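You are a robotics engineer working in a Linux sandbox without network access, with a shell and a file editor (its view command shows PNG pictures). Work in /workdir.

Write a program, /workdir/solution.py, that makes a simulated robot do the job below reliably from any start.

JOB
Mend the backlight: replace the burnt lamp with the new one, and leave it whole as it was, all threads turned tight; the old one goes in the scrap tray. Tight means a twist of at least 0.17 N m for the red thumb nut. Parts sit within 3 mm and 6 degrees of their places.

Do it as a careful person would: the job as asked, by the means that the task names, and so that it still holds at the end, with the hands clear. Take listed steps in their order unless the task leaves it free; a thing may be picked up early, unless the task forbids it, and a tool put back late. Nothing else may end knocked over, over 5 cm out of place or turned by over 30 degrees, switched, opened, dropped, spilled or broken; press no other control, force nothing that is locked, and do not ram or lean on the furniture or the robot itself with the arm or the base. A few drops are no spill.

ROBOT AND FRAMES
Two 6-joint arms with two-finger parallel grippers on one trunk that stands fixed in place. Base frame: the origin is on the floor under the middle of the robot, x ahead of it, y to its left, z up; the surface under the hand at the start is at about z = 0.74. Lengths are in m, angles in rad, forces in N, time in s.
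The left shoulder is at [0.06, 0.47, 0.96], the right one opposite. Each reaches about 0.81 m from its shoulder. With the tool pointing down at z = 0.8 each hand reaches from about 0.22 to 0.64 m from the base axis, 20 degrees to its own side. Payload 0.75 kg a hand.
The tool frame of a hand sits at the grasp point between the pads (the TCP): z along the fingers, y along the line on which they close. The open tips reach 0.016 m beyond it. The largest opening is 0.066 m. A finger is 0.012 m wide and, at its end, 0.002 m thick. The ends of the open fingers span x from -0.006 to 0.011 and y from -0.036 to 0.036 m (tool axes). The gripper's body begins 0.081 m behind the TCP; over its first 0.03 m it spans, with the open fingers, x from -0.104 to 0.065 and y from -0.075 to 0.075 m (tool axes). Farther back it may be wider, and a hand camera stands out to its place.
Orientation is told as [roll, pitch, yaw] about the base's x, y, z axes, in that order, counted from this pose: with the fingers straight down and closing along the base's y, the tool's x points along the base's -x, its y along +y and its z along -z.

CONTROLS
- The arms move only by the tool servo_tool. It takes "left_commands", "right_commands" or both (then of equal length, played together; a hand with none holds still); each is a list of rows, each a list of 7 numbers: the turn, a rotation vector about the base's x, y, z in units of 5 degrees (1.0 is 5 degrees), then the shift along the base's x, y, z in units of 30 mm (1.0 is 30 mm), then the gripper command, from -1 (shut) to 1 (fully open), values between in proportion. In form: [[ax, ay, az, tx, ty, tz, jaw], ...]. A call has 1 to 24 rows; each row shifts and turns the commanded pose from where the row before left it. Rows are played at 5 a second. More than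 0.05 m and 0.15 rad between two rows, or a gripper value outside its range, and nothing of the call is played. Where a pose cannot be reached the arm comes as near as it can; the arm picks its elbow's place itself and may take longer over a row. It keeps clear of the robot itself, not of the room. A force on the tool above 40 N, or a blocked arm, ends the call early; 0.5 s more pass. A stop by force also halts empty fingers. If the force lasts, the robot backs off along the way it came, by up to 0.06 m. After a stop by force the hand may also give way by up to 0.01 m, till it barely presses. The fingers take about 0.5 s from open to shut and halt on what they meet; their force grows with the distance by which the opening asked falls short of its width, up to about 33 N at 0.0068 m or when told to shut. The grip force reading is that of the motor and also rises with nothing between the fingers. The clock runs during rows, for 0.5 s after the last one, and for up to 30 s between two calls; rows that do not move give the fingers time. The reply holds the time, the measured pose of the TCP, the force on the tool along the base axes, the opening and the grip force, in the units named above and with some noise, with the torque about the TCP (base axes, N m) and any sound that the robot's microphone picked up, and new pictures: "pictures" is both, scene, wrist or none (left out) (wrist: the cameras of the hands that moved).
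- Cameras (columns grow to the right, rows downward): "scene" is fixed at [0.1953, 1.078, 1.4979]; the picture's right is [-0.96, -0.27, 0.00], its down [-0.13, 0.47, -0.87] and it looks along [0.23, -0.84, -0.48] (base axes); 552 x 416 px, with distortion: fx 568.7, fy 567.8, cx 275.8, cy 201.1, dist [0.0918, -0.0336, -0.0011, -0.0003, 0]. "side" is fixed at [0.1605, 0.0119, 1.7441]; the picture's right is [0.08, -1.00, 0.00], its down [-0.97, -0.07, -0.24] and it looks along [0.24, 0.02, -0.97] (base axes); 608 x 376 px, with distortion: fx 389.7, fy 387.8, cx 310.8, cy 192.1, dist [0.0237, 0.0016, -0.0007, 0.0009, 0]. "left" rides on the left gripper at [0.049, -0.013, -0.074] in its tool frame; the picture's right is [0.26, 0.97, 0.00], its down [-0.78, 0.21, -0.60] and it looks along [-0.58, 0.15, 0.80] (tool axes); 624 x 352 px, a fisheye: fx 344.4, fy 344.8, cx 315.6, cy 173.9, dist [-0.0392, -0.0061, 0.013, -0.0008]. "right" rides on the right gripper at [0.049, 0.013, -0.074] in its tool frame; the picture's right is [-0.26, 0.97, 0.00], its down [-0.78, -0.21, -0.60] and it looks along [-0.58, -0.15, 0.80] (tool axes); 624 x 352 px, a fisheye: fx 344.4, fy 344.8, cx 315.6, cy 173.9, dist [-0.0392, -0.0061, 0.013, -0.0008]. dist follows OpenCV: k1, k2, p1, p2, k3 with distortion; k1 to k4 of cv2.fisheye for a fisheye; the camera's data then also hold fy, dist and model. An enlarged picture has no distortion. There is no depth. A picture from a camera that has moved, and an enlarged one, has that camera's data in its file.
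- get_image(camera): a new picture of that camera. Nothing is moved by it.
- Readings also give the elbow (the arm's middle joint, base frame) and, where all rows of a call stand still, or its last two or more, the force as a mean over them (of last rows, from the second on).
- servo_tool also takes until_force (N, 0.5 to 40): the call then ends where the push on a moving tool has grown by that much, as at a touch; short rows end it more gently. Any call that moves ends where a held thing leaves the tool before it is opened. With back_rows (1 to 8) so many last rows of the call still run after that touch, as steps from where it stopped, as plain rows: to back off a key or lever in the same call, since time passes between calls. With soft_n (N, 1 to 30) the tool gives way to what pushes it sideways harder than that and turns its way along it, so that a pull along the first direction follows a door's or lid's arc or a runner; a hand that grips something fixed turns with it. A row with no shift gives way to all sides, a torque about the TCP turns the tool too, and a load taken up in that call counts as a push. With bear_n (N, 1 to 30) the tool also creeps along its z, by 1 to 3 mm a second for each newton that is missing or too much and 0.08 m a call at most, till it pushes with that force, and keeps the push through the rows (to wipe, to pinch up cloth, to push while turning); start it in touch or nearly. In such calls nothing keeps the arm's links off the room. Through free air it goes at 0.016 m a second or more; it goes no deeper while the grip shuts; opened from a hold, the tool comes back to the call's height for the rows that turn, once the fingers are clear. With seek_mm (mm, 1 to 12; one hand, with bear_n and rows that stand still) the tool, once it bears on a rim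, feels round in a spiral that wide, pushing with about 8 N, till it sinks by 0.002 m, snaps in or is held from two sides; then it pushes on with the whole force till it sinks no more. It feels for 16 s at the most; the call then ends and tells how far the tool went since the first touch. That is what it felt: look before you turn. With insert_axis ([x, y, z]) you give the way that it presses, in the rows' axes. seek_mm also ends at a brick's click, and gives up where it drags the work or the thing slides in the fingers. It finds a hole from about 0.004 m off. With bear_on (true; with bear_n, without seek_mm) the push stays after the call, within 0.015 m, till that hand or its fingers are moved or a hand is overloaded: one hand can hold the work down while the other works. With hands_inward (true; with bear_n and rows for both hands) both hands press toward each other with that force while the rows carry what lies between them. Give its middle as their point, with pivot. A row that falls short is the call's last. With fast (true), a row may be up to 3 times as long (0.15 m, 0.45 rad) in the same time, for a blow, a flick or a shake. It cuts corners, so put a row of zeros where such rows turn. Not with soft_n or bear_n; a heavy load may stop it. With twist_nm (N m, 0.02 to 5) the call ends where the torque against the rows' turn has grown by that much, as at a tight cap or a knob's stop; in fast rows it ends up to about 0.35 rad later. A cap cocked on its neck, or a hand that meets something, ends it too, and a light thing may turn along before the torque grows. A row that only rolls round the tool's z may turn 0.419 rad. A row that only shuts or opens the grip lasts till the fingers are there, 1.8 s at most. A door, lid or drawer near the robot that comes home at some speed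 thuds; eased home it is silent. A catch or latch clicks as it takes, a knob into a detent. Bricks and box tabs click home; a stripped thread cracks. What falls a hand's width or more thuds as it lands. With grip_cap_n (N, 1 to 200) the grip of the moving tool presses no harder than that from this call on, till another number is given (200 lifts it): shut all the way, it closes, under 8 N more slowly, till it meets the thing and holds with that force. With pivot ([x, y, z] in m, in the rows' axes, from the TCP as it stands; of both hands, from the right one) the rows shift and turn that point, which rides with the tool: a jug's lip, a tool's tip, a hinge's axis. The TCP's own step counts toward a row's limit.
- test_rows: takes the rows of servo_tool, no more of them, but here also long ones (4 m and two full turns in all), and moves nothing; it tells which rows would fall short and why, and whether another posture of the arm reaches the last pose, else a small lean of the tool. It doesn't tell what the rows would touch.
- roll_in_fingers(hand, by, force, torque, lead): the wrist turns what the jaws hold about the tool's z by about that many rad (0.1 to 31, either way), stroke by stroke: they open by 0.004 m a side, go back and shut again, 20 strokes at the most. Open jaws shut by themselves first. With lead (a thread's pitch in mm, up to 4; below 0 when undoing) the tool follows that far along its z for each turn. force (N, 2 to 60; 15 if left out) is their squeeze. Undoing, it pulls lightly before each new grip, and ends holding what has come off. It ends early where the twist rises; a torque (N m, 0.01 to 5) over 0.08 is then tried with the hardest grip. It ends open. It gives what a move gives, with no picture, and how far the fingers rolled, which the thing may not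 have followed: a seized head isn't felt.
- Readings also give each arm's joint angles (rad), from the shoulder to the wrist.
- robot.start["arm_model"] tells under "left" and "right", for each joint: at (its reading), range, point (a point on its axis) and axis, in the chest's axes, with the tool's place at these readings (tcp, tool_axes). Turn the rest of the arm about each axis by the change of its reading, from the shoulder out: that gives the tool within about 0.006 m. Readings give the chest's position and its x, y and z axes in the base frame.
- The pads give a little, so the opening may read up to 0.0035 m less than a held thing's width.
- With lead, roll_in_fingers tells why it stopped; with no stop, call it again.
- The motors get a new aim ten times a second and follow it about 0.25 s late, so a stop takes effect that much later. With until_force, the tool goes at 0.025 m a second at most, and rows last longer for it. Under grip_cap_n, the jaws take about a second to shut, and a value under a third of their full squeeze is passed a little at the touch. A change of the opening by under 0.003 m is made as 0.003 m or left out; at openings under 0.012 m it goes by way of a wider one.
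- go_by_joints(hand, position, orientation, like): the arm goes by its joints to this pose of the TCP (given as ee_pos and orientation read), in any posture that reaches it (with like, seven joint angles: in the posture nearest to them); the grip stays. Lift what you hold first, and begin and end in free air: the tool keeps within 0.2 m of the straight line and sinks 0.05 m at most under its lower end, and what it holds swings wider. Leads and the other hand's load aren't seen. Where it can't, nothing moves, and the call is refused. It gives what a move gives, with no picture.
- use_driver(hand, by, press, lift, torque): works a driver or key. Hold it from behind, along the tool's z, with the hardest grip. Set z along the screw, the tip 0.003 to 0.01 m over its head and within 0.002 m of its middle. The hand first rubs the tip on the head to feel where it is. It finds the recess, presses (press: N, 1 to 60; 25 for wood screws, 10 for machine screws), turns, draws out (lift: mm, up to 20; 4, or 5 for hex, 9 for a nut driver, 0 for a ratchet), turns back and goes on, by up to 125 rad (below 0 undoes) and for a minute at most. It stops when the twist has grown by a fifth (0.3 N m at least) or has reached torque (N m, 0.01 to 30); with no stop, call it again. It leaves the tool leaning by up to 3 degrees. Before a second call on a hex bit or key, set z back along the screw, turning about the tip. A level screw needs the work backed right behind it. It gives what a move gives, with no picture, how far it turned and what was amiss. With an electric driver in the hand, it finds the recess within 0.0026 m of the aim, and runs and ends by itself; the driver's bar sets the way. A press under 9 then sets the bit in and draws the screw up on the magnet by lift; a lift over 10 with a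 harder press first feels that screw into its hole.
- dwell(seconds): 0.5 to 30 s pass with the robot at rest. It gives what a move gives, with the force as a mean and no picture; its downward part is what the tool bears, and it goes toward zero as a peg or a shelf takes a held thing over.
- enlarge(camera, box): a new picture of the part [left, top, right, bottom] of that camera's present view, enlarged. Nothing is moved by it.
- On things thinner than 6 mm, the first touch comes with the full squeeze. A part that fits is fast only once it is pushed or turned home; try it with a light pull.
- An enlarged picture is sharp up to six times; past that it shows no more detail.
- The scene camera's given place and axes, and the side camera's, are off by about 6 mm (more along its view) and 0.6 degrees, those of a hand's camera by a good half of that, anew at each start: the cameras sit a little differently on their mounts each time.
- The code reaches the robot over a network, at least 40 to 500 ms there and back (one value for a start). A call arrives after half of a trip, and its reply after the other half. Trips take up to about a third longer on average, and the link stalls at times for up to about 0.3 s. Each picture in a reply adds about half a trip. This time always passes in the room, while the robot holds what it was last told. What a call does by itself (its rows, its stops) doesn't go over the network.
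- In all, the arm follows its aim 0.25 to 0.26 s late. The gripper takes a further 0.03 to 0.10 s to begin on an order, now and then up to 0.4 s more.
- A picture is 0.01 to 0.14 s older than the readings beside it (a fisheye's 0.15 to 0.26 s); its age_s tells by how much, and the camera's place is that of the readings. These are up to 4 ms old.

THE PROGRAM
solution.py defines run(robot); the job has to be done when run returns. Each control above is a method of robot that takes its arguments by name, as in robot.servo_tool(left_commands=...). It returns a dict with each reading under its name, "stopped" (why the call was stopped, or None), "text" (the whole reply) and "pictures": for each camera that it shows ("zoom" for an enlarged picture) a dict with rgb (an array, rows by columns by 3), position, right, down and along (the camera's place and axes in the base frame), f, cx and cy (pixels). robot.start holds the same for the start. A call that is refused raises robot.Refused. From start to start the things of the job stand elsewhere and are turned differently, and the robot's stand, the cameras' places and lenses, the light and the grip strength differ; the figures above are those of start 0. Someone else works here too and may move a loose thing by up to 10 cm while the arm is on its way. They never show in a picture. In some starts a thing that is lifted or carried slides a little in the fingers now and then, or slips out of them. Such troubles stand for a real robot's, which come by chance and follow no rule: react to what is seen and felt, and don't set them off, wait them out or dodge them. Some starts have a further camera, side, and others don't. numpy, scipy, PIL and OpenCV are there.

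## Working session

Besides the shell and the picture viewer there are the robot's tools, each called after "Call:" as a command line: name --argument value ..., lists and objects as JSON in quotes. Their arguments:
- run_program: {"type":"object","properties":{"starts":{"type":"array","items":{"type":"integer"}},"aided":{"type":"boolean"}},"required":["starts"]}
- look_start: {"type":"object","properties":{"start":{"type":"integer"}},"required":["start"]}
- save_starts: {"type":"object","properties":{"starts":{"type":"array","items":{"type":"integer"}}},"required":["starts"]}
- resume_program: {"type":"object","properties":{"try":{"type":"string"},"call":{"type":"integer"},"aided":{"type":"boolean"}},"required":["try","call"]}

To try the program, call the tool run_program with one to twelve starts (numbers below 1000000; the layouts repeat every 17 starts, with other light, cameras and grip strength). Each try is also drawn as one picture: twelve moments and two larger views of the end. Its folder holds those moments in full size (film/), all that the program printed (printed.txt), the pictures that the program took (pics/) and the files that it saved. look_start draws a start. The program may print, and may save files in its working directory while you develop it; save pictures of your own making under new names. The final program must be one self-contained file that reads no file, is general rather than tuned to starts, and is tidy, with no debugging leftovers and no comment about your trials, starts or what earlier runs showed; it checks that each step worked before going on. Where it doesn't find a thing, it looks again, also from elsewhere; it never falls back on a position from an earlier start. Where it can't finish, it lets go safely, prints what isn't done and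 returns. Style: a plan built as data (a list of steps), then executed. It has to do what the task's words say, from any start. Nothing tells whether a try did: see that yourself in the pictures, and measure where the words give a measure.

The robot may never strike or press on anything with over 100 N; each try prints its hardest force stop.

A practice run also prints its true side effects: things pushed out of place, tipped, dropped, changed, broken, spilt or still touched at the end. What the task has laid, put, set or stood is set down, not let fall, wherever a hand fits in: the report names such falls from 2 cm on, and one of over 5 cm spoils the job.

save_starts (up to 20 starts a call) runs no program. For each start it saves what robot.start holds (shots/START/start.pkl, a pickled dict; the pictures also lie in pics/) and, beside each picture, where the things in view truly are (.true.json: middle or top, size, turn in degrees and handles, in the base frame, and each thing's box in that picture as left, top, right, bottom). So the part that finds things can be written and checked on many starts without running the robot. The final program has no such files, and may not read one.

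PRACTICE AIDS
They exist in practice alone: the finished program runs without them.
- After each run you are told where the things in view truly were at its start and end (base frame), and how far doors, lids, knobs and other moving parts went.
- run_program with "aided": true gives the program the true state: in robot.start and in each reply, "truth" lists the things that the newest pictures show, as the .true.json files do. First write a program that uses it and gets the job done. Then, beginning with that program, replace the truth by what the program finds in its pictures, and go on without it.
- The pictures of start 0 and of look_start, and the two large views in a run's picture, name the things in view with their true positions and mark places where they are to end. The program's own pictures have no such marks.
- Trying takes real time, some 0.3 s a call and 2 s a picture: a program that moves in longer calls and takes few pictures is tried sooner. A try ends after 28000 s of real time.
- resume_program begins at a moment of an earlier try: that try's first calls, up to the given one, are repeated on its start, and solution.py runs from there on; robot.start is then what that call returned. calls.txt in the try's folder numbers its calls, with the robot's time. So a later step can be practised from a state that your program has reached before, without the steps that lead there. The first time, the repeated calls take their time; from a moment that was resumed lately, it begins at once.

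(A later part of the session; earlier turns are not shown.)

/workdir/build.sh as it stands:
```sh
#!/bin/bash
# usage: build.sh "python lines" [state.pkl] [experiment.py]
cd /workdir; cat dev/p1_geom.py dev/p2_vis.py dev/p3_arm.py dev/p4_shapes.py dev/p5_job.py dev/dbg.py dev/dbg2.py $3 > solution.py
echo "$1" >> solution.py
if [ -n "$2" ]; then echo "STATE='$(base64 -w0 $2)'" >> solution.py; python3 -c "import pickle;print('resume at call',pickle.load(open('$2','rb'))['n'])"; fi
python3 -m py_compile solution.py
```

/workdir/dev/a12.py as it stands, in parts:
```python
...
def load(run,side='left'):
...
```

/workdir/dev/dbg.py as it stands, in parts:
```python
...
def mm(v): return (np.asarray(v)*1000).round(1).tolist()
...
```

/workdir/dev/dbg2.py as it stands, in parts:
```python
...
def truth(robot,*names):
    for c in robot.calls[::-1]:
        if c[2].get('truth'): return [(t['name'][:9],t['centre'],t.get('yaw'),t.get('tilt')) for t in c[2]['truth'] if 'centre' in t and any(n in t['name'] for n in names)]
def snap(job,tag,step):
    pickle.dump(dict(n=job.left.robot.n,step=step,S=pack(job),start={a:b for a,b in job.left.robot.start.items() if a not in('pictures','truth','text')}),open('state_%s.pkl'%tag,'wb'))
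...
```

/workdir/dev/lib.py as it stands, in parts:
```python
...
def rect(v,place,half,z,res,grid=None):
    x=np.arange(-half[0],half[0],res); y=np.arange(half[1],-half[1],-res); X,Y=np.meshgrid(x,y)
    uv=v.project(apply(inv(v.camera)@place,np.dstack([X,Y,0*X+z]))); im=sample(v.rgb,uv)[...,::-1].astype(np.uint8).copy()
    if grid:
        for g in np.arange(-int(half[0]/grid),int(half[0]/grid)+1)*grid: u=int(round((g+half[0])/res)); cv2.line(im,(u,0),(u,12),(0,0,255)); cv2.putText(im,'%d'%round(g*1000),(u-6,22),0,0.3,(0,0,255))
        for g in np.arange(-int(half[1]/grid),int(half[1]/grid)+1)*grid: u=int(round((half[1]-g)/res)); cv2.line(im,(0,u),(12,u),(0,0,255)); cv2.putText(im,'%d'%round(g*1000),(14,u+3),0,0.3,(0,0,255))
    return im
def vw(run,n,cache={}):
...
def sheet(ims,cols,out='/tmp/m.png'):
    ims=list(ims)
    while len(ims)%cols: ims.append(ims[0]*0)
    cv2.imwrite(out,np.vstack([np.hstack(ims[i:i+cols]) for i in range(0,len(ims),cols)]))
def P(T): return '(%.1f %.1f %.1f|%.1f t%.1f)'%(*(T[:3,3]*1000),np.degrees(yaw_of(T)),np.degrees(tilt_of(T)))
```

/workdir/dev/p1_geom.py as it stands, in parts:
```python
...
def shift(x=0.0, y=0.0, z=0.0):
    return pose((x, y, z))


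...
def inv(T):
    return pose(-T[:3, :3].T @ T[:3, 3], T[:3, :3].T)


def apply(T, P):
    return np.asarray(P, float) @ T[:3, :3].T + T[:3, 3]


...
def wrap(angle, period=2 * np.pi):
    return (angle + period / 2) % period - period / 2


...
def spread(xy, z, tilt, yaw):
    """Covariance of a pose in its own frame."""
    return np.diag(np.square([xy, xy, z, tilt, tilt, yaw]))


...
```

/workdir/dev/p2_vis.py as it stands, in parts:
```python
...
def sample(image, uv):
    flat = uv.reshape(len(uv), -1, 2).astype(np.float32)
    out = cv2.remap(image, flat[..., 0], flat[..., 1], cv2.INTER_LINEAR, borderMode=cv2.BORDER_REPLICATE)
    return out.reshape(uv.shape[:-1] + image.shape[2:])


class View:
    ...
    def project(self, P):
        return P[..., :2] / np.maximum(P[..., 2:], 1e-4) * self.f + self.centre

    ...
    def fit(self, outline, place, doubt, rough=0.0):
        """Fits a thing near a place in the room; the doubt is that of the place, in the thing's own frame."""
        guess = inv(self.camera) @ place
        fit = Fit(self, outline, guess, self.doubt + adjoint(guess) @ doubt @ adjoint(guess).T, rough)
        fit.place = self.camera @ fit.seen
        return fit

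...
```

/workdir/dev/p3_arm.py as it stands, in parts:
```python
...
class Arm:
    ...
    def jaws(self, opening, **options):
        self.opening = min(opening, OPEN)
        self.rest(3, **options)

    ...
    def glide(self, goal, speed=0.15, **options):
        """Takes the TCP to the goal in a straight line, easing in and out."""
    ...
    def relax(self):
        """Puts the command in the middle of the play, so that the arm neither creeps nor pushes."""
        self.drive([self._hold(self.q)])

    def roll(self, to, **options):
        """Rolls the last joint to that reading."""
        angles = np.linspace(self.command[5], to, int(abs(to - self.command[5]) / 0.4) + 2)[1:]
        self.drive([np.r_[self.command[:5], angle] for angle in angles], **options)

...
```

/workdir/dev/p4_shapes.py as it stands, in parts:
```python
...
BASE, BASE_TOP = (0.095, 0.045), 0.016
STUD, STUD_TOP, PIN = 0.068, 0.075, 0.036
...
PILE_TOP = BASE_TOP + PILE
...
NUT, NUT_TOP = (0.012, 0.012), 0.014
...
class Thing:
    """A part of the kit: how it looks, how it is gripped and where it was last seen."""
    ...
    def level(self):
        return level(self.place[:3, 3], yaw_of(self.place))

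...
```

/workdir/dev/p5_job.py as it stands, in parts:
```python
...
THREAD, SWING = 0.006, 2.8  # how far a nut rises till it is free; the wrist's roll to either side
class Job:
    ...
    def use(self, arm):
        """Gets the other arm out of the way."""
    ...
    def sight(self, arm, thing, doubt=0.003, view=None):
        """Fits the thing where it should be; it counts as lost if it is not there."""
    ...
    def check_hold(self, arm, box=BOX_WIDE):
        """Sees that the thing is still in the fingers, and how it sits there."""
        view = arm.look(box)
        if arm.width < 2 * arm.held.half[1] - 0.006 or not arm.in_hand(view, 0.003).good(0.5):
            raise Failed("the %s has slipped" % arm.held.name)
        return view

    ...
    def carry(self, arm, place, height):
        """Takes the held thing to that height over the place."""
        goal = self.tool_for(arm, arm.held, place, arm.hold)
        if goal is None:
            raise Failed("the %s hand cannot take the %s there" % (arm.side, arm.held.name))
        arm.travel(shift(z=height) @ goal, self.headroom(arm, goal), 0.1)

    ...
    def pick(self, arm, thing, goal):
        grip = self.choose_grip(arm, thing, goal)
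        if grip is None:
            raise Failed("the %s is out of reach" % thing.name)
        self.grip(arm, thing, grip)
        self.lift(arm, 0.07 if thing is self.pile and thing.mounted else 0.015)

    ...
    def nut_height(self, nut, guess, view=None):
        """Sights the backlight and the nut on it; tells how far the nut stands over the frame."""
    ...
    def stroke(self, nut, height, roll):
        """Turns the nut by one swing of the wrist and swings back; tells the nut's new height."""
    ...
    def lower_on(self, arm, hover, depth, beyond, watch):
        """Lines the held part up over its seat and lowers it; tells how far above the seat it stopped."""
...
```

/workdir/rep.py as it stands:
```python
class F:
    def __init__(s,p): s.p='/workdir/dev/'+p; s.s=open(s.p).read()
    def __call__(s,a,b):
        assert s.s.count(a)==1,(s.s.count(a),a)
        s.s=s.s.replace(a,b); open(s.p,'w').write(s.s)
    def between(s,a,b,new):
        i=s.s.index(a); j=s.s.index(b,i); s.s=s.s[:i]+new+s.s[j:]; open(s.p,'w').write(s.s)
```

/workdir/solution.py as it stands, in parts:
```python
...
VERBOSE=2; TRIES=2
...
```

View /tmp/m.png

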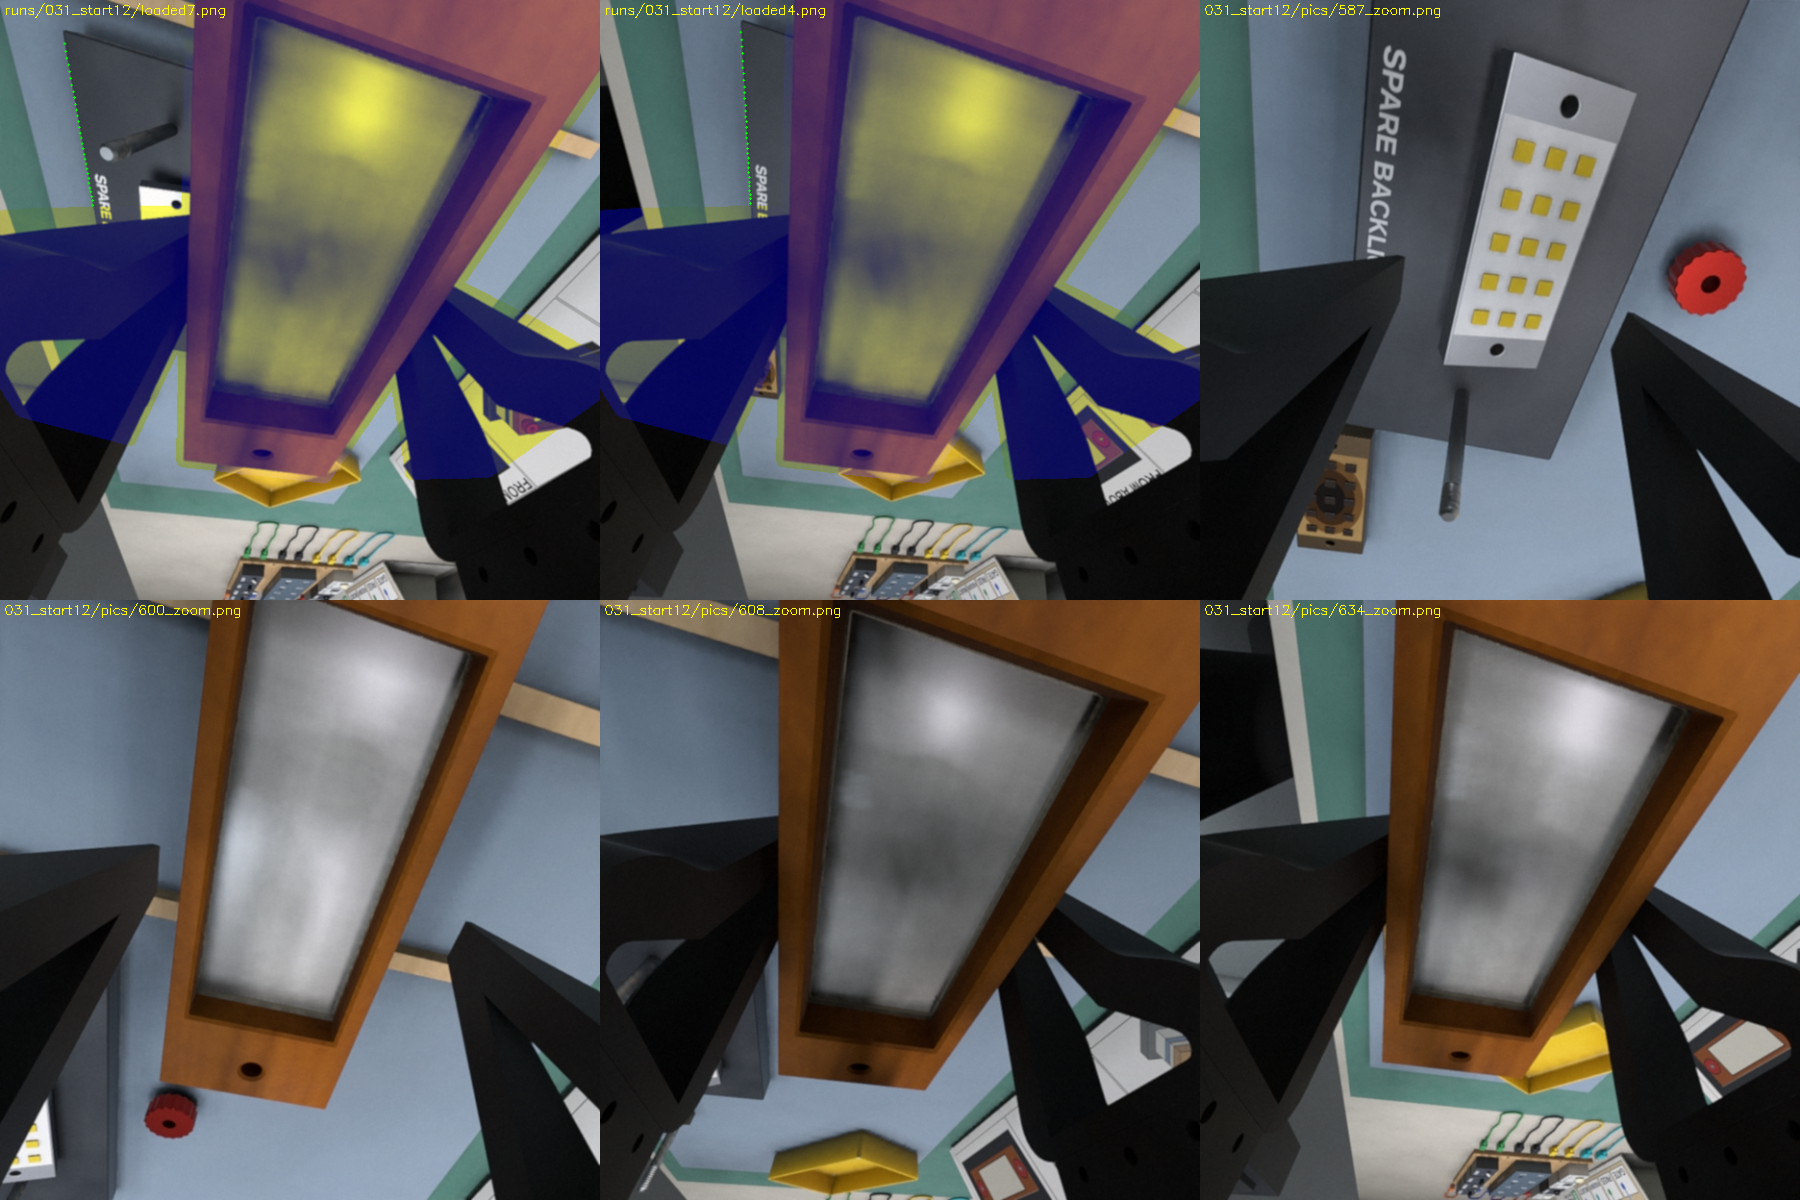

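```bash
cd /workdir && python3 - <<'E'
from rep import F
f=F('p5_job.py')
f('''        rolls = [(abs(q[5]), n) for n''','''        rolls = [(abs(q[5] - arm.q[5]) + abs(q[5]) / 2, n) for n''')
f('with the least roll of the wrist','with little roll of the wrist')
E
cat > dev/e20.py <<'E'
def experiment(job):
    global VERBOSE
    arm,base=job.left,job.base; robot=arm.robot; nut=job.far_nut
    job.use(arm); job.sight(arm,base); print(truth(robot,'base','white','wooden','thumb'))
    seat=lambda: base.place@nut.seat
    job.pick(arm,nut,seat()); job.carry(arm,seat(),0.025); job.sight(arm,base,0.003,job.check_hold(arm)); job.carry(arm,seat(),0.014); VERBOSE=1
    for k in range(7):
        r=job.lower_on(arm,0.014,THREAD,0.003,True); h=job.nut_height(nut,0.007); print('rest',mm(r),truth(robot,'thumb','base'))
        if k>=5 and r<0.0078: break
        arm.glide(shift(z=0.014-r)@arm.tool,0.03)
    arm.held=None; nut.mounted=True; arm.relax(); arm.jaws(0.038); h=job.nut_height(nut,THREAD)
    arm.roll(SWING); h=job.nut_height(nut,h); snap(job,'nut_on',0)
    for k in range(10):
        h=job.stroke(nut,h,-SWING)
        if h<0.0013: break
    print(truth(robot,'thumb','base')); snap(job,'nut_low',0)
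E
./build.sh "VERBOSE=2; TRIES=2" runs/031_start12/state_whole.pkl dev/e20.py
```

```text
resume at call 599
```

Call:
resume_program --try "031_start12" --call 599 --aided true

```text
start 12: the program crashed; ended at 893 s after 1 calls; force stops 1, the hardest at 40 N; side effects: lb base was pushed out of place; picture: runs/032_start12/film.png
truly, at the start (base frame, m): new lamp middle [0.32, -0.151, 0.753], turned 142.0 degrees; white reflector middle [0.475, 0.04, 0.774], turned -90.0 degrees; blue diffuser frame middle [0.475, 0.04, 0.788], turned -90.0 degrees; opal pane middle [0.475, 0.04, 0.796], turned -90.0 degrees; wooden field frame middle [0.475, 0.04, 0.806], turned -90.0 degrees; red thumb nut middle [0.475, 0.108, 0.819], turned -90.0 degrees; red thumb nut middle [0.475, -0.028, 0.819], turned -90.0 degrees; scrap tray top [0.496, -0.172, 0.752], turned -130.0 degrees; repair kit board middle [0.45, 0.04, 0.748], turned -90.0 degrees; backlight base middle [0.475, 0.04, 0.786], turned -90.0 degrees; scrap tray middle [0.496, -0.172, 0.76], turned 50.0 degrees; backlight leaflet middle [0.736, 0.066, 0.873], turned -91.0 degrees
truly, at the end (base frame, m): new lamp middle [0.377, 0.111, 0.774], turned -91.0 degrees; white reflector middle [0.43, 0.1, 0.784], turned -85.0 degrees; blue diffuser frame middle [0.47, 0.099, 0.769], turned -92.0 degrees; opal pane middle [0.467, 0.097, 0.762], turned -92.0 degrees; wooden field frame middle [0.413, 0.105, 0.795], turned -82.0 degrees; red thumb nut middle [0.359, 0.357, 0.755], turned -30.0 degrees; red thumb nut middle [0.456, 0.109, 0.756], turned 134.0 degrees; burnt lamp middle [0.324, -0.039, 0.753], turned -88.0 degrees; scrap tray top [0.507, -0.174, 0.752], turned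 -129.0 degrees; backlight base middle [0.372, 0.111, 0.786], turned -90.0 degrees; repair kit board middle [0.45, 0.04, 0.748], turned -90.0 degrees; scrap tray middle [0.507, -0.174, 0.76], turned 51.0 degrees; backlight leaflet middle [0.736, 0.066, 0.873], turned -91.0 degrees
   #600 sight l backlight (370.7 108.6 748.1|-91.1 t0.5) 0.14 40
Traceback (most recent call last):
  File "solution.py", line 1441, in run
    if 'experiment' in globals(): return experiment(job)
                                         ~~~~~~~~~~^^^^^
  File "solution.py", line 1458, in experiment
    job.use(arm); job.sight(arm,base); print(truth(robot,'base','white','wooden','thumb'))
                  ~~~~~~~~~^^^^^^^^^^
  File "solution.py", line 1379, in _s
    try: return _sight(s,arm,thing,*a,**k)
                ~~~~~~^^^^^^^^^^^^^^^^^^^^
  File "solution.py", line 954, in sight
    raise Failed("the %s is not where it was" % thing.name)
<run_path>.Failed: the backlight is not where it was
```

```bash
cd /workdir && sed -i 's/nut=job.far_nut/nut=job.near_nut/; s/job.use(arm); job.sight(arm,base); print/job.use(arm); nut.place[2,3]=BOARD; print/' dev/e20.py && ./build.sh "VERBOSE=2; TRIES=2" runs/028_start12/state_7.pkl dev/e20.py
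```

```text
resume at call 331
```

Call:
resume_program --try "028_start12" --call 331 --aided true

```text
start 12: the program ran to its end; ended at 697 s after 149 calls; force stops 0; side effects: lb base was pushed out of place; picture: runs/033_start12/film.png
truly, at the start (base frame, m): new lamp middle [0.32, -0.151, 0.753], turned 142.0 degrees; white reflector middle [0.475, 0.04, 0.774], turned -90.0 degrees; blue diffuser frame middle [0.475, 0.04, 0.788], turned -90.0 degrees; opal pane middle [0.475, 0.04, 0.796], turned -90.0 degrees; wooden field frame middle [0.475, 0.04, 0.806], turned -90.0 degrees; red thumb nut middle [0.475, 0.108, 0.819], turned -90.0 degrees; red thumb nut middle [0.475, -0.028, 0.819], turned -90.0 degrees; scrap tray top [0.496, -0.172, 0.752], turned -130.0 degrees; repair kit board middle [0.45, 0.04, 0.748], turned -90.0 degrees; backlight base middle [0.475, 0.04, 0.786], turned -90.0 degrees; scrap tray middle [0.496, -0.172, 0.76], turned 50.0 degrees; backlight leaflet middle [0.736, 0.066, 0.873], turned -91.0 degrees
truly, at the end (base frame, m): new lamp middle [0.377, 0.268, 0.753], turned 1.0 degrees; white reflector middle [0.371, 0.112, 0.774], turned -90.0 degrees; blue diffuser frame middle [0.371, 0.112, 0.788], turned -90.0 degrees; opal pane middle [0.371, 0.112, 0.796], turned -90.0 degrees; wooden field frame middle [0.371, 0.112, 0.806], turned -90.0 degrees; red thumb nut middle [0.371, 0.18, 0.819], turned -150.0 degrees; red thumb nut middle [0.372, 0.044, 0.819], turned -90.0 degrees; scrap tray top [0.496, -0.172, 0.752], turned -130.0 degrees; backlight base middle [0.371, 0.112, 0.786], turned -90.0 degrees; repair kit board middle [0.45, 0.04, 0.748], turned -90.0 degrees; backlight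 leaflet middle [0.736, 0.066, 0.873], turned -91.0 degrees; scrap tray middle [0.496, -0.172, 0.76], turned 50.0 degrees
None
   #336 sight l thumb nut (360.6 354.2 748.1|-29.8 t0.0) 1.0 69
   #340 sight l thumb nut (360.5 354.4 748.1|-29.8 t0.0) 1.0 70
   #349 in hand thumb nut [-1.0, 0.8, -0.0] [-0.0, -0.0, -0.0] 1.0 40 w 0.0229
   #354 in hand thumb nut [-0.3, 0.1, -0.0] [-0.0, -0.0, -0.0] 1.0 39 w 0.0229
   #354 sight l backlight (368.5 109.1 747.6|-91.3 t0.1) 1.0 118
   #363 press thumb nut from [-0.1, 0.2, -8.3] to [-1.1, 1.0, -5.4] [0.63, 0.43, -0.22] F [-4.8  3.9 14.9]
h14.8 rest 11.4 [('red thumb', [0.373, 0.177, 0.83], -30.0, 3), ('red thumb', [0.372, 0.044, 0.819], -90.0, 0), ('backlight', [0.371, 0.112, 0.786], -90.0, 0)]
   #374 press thumb nut from [-0.3, 0.1, -7.7] to [-0.1, 0.4, -3.4] [0.22, 0.08, 0.37] F [-2.   2.3 12.9]
h5.6 rest 9.4 [('red thumb', [0.371, 0.18, 0.825], -30.0, 0), ('red thumb', [0.372, 0.044, 0.819], -90.0, 0), ('backlight', [0.371, 0.112, 0.786], -90.0, 0)]
   #388 press thumb nut from [-0.5, 0.3, -8.0] to [-1.7, 2.4, -4.0] [0.39, 0.54, -0.04] F [ 0.   0.3 13.6]
h15.0 rest 10.0 [('red thumb', [0.373, 0.177, 0.829], -30.0, 8), ('red thumb', [0.372, 0.044, 0.819], -90.0, 0), ('backlight', [0.371, 0.112, 0.786], -90.0, 0)]
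   #401 press thumb nut from [-0.5, 0.2, -8.5] to [-0.8, 0.6, -2.3] [0.08, -0.05, -0.03] F [-0.7  1.9 10.9]
h6.8 rest 8.3 [('red thumb', [0.371, 0.18, 0.826], -29.0, 7), ('red thumb', [0.372, 0.044, 0.819], -90.0, 0), ('backlight', [0.371, 0.112, 0.786], -90.0, 0)]
   #416 press thumb nut from [-0.2, -0.1, -7.6] to [-0.5, 0.4, 0.1] [0.03, -0.13, 0.13] F [-0.5  1.5 10.7]
h6.6 rest 5.9 [('red thumb', [0.371, 0.179, 0.826], -30.0, 6), ('red thumb', [0.372, 0.044, 0.819], -90.0, 0), ('backlight', [0.371, 0.112, 0.786], -90.0, 0)]
   #423 press thumb nut from [-0.5, 0.1, -6.8] to [-1.2, 0.9, -2.3] [0.38, 0.25, -0.2] F [-0.8 -0.5 13.7]
h6.8 rest 8.3 [('red thumb', [0.371, 0.179, 0.826], -29.0, 7), ('red thumb', [0.372, 0.044, 0.819], -90.0, 0), ('backlight', [0.371, 0.112, 0.786], -90.0, 0)]
   #432 press thumb nut from [0.1, 0.3, -7.4] to [-0.3, -0.0, 0.6] [0.04, 0.08, -0.41] F [ 1.5 -1.3 12. ]
h6.5 rest 5.4 [('red thumb', [0.371, 0.179, 0.825], -29.0, 5), ('red thumb', [0.372, 0.044, 0.819], -90.0, 0), ('backlight', [0.371, 0.112, 0.786], -90.0, 0)]
h5.6 h6.0 h5.2 h4.3 h3.4 h2.6 h1.7 h0.8 [('red thumb', [0.371, 0.18, 0.819], -150.0, 0), ('red thumb', [0.372, 0.044, 0.819], -90.0, 0), ('backlight', [0.371, 0.112, 0.786], -90.0, 0)]
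```

```bash
cd /workdir && cat > dev/a23.py <<'E'
exec(open('dev/lib.py').read())
nut=Thing('n',nut_outline,red,NUT,NUT_TOP); base=Thing('b',whole_outline,brown,BASE,PILE_TOP); B=level((0.369,0.109,0.7475),np.radians(-91.2))
def free(v,pl):
    f=nut.fit(v,pl,0.002)
    for _ in range(6): f=v.fit(nut_outline,f.place,spread(0.001,0.003,1e-4,0),0.0003)
    return f
A='runs/028_start12'; C='runs/033_start12'; ims=[]; prof=[]
print([l['n'] for l in pickle.load(open(C+'/log.pkl','rb'))])
for run,n,pl in ((A,164,-1),(A,341,1),(A,337,1),(A,416,shift(0.4457,0.1054,0.748)),(A,331,shift(0.3606,0.3542,0.748)),(C,336,shift(0.3606,0.3542,0.748)),(C,340,shift(0.3606,0.3542,0.748)),(A,404,None),(A,410,None),(A,319,None),(A,325,None),(C,349,None),(C,354,None)):
    v=vw(run,n)
    if pl is None: pl=v.camera@inv(v.meta['seat'])@v.meta['hold']
    elif np.isscalar(pl): pl=base.fit(v,B,0.002).place@shift(pl*STUD,0,PILE_TOP)
    f=free(v,pl); print(n,P(pl),mm((f.place-pl)[:3,3]),round(f.share,2),f.count)
    if n in (341,416,340,349,354,410): ims.append(np.clip(rect(v,f.place,(0.015,0.015),0.0135,0.00005)*1.7,0,255).astype(np.uint8)[:600,:600])
sheet(ims,3)
E
python3 dev/a23.py
```

```text
[336, 340, 349, 354, 357, 361, 365, 368, 373, 376, 379, 383, 390, 393, 396, 403, 406, 413, 418, 421, 422, 425, 428, 431, 434, 437, 440, 448, 455, 461, 467, 473, 480]
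164 (369.4 177.6 811.5|-91.2 t0.1) [-0.6, -0.0, -0.7] 1.0 70
341 (368.8 41.3 810.9|-91.2 t0.2) [0.2, -0.1, 0.3] 1.0 69
337 (368.7 40.9 811.0|-91.2 t0.3) [0.4, -0.1, 0.8] 1.0 70
416 (445.7 105.4 748.0|0.0 t0.0) [-3.3, 1.0, 1.8] 1.0 69
331 (360.6 354.2 748.0|0.0 t0.0) [-0.8, 0.2, 1.3] 1.0 70
336 (360.6 354.2 748.0|0.0 t0.0) [-0.5, 0.5, 1.8] 1.0 69
340 (360.6 354.2 748.0|0.0 t0.0) [-0.1, 0.1, 0.0] 1.0 70
404 (369.4 41.4 833.2|146.7 t0.5) [-0.4, 0.3, 0.1] 1.0 42
410 (444.7 105.9 764.8|-29.7 t0.2) [0.7, 0.2, -0.6] 1.0 42
319 (369.9 176.7 829.9|157.5 t0.8) [-1.1, 0.1, -1.1] 1.0 42
325 (362.1 353.6 763.6|-29.8 t0.4) [0.5, -0.2, -0.0] 1.0 44
349 (361.0 353.9 761.4|-29.9 t0.3) [0.3, 0.3, -1.6] 1.0 40
354 (370.6 176.0 838.5|-31.5 t0.1) [0.6, -0.8, -1.8] 1.0 40
```

View /tmp/m.png

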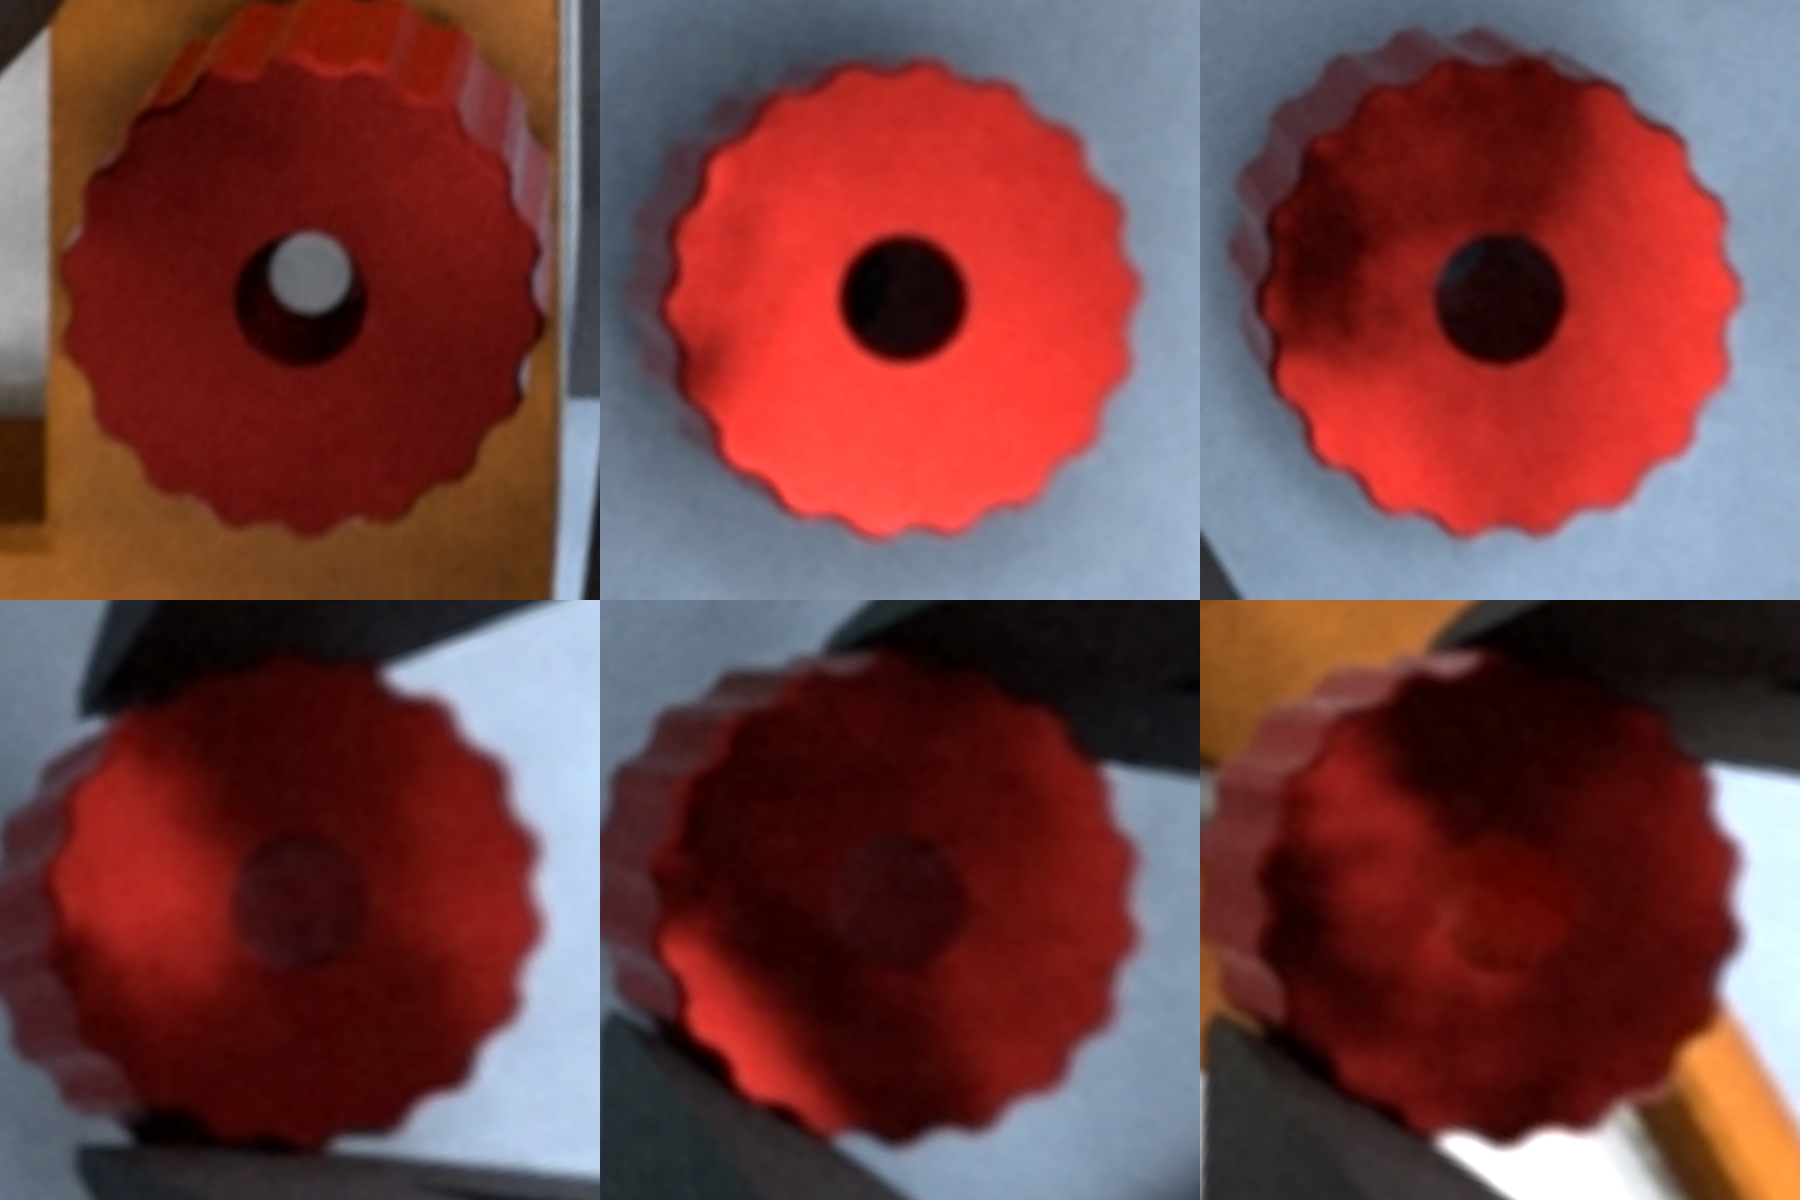

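```bash
cd /workdir && cat > dev/a24.py <<'E'
exec(open('dev/lib.py').read())
nut=Thing('n',nut_outline,red,NUT,NUT_TOP); base=Thing('b',whole_outline,brown,BASE,PILE_TOP); B=level((0.369,0.109,0.7475),np.radians(-91.2))
A='runs/028_start12'; C='runs/033_start12'; allp=[]
for run,n,pl in ((A,164,-1),(A,341,1),(A,337,1),(A,160,-1),(C,340,shift(0.3606,0.3542,0.748))):
    v=vw(run,n)
    if np.isscalar(pl): pl=base.fit(v,B,0.002).place@shift(pl*STUD,0,PILE_TOP)
    eye=(inv(pl)@v.camera)[:3,3]; a=np.arctan2(-eye[1],-eye[0])+np.radians(np.arange(-90,90,1.0)); r=np.arange(0.0105,0.0132,0.00003)
    Pp=np.dstack([np.outer(np.cos(a),r),np.outer(np.sin(a),r),np.full((len(a),len(r)),0.0138)])
    c=sample(cv2.GaussianBlur(v.rgb,(0,0),0.6),v.project(apply(inv(v.camera)@pl,Pp))); d=np.square(c[:,6:]-c[:,:-6]).sum(2)**2; R=(d*r[3:-3]).sum(1)/d.sum(1)*1000
    out=[]
    for N in (16,18,20,22,24):
        M=np.column_stack([a*0+1,np.cos(a),np.sin(a)]+[f(k*N*a) for k in (1,2) for f in (np.cos,np.sin)]); x=np.linalg.lstsq(M,R,rcond=None)[0]; out.append((np.std(R-M@x),N,x))
    s,N,x=min(out,key=lambda o:o[0]); ph=np.arctan2(x[4],x[3]); print(n,N,round(s,3),x[:3].round(2),'amp',np.hypot(*x[3:5]).round(3),'2nd',np.hypot(*x[5:7]).round(3),np.degrees(wrap(np.arctan2(x[6],x[5])-2*ph)).round(0))
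E
python3 dev/a24.py
```

```text
164 18 0.237 [11.85  0.12  0.37] amp 0.276 2nd 0.006 123.0
341 18 0.212 [12.5   0.2   1.28] amp 0.265 2nd 0.019 24.0
337 18 0.059 [11.96  0.09  0.21] amp 0.325 2nd 0.007 -4.0
160 18 0.116 [11.93  0.15  0.24] amp 0.302 2nd 0.02 -92.0
340 18 0.115 [11.73 -0.28  0.34] amp 0.256 2nd 0.016 18.0
```

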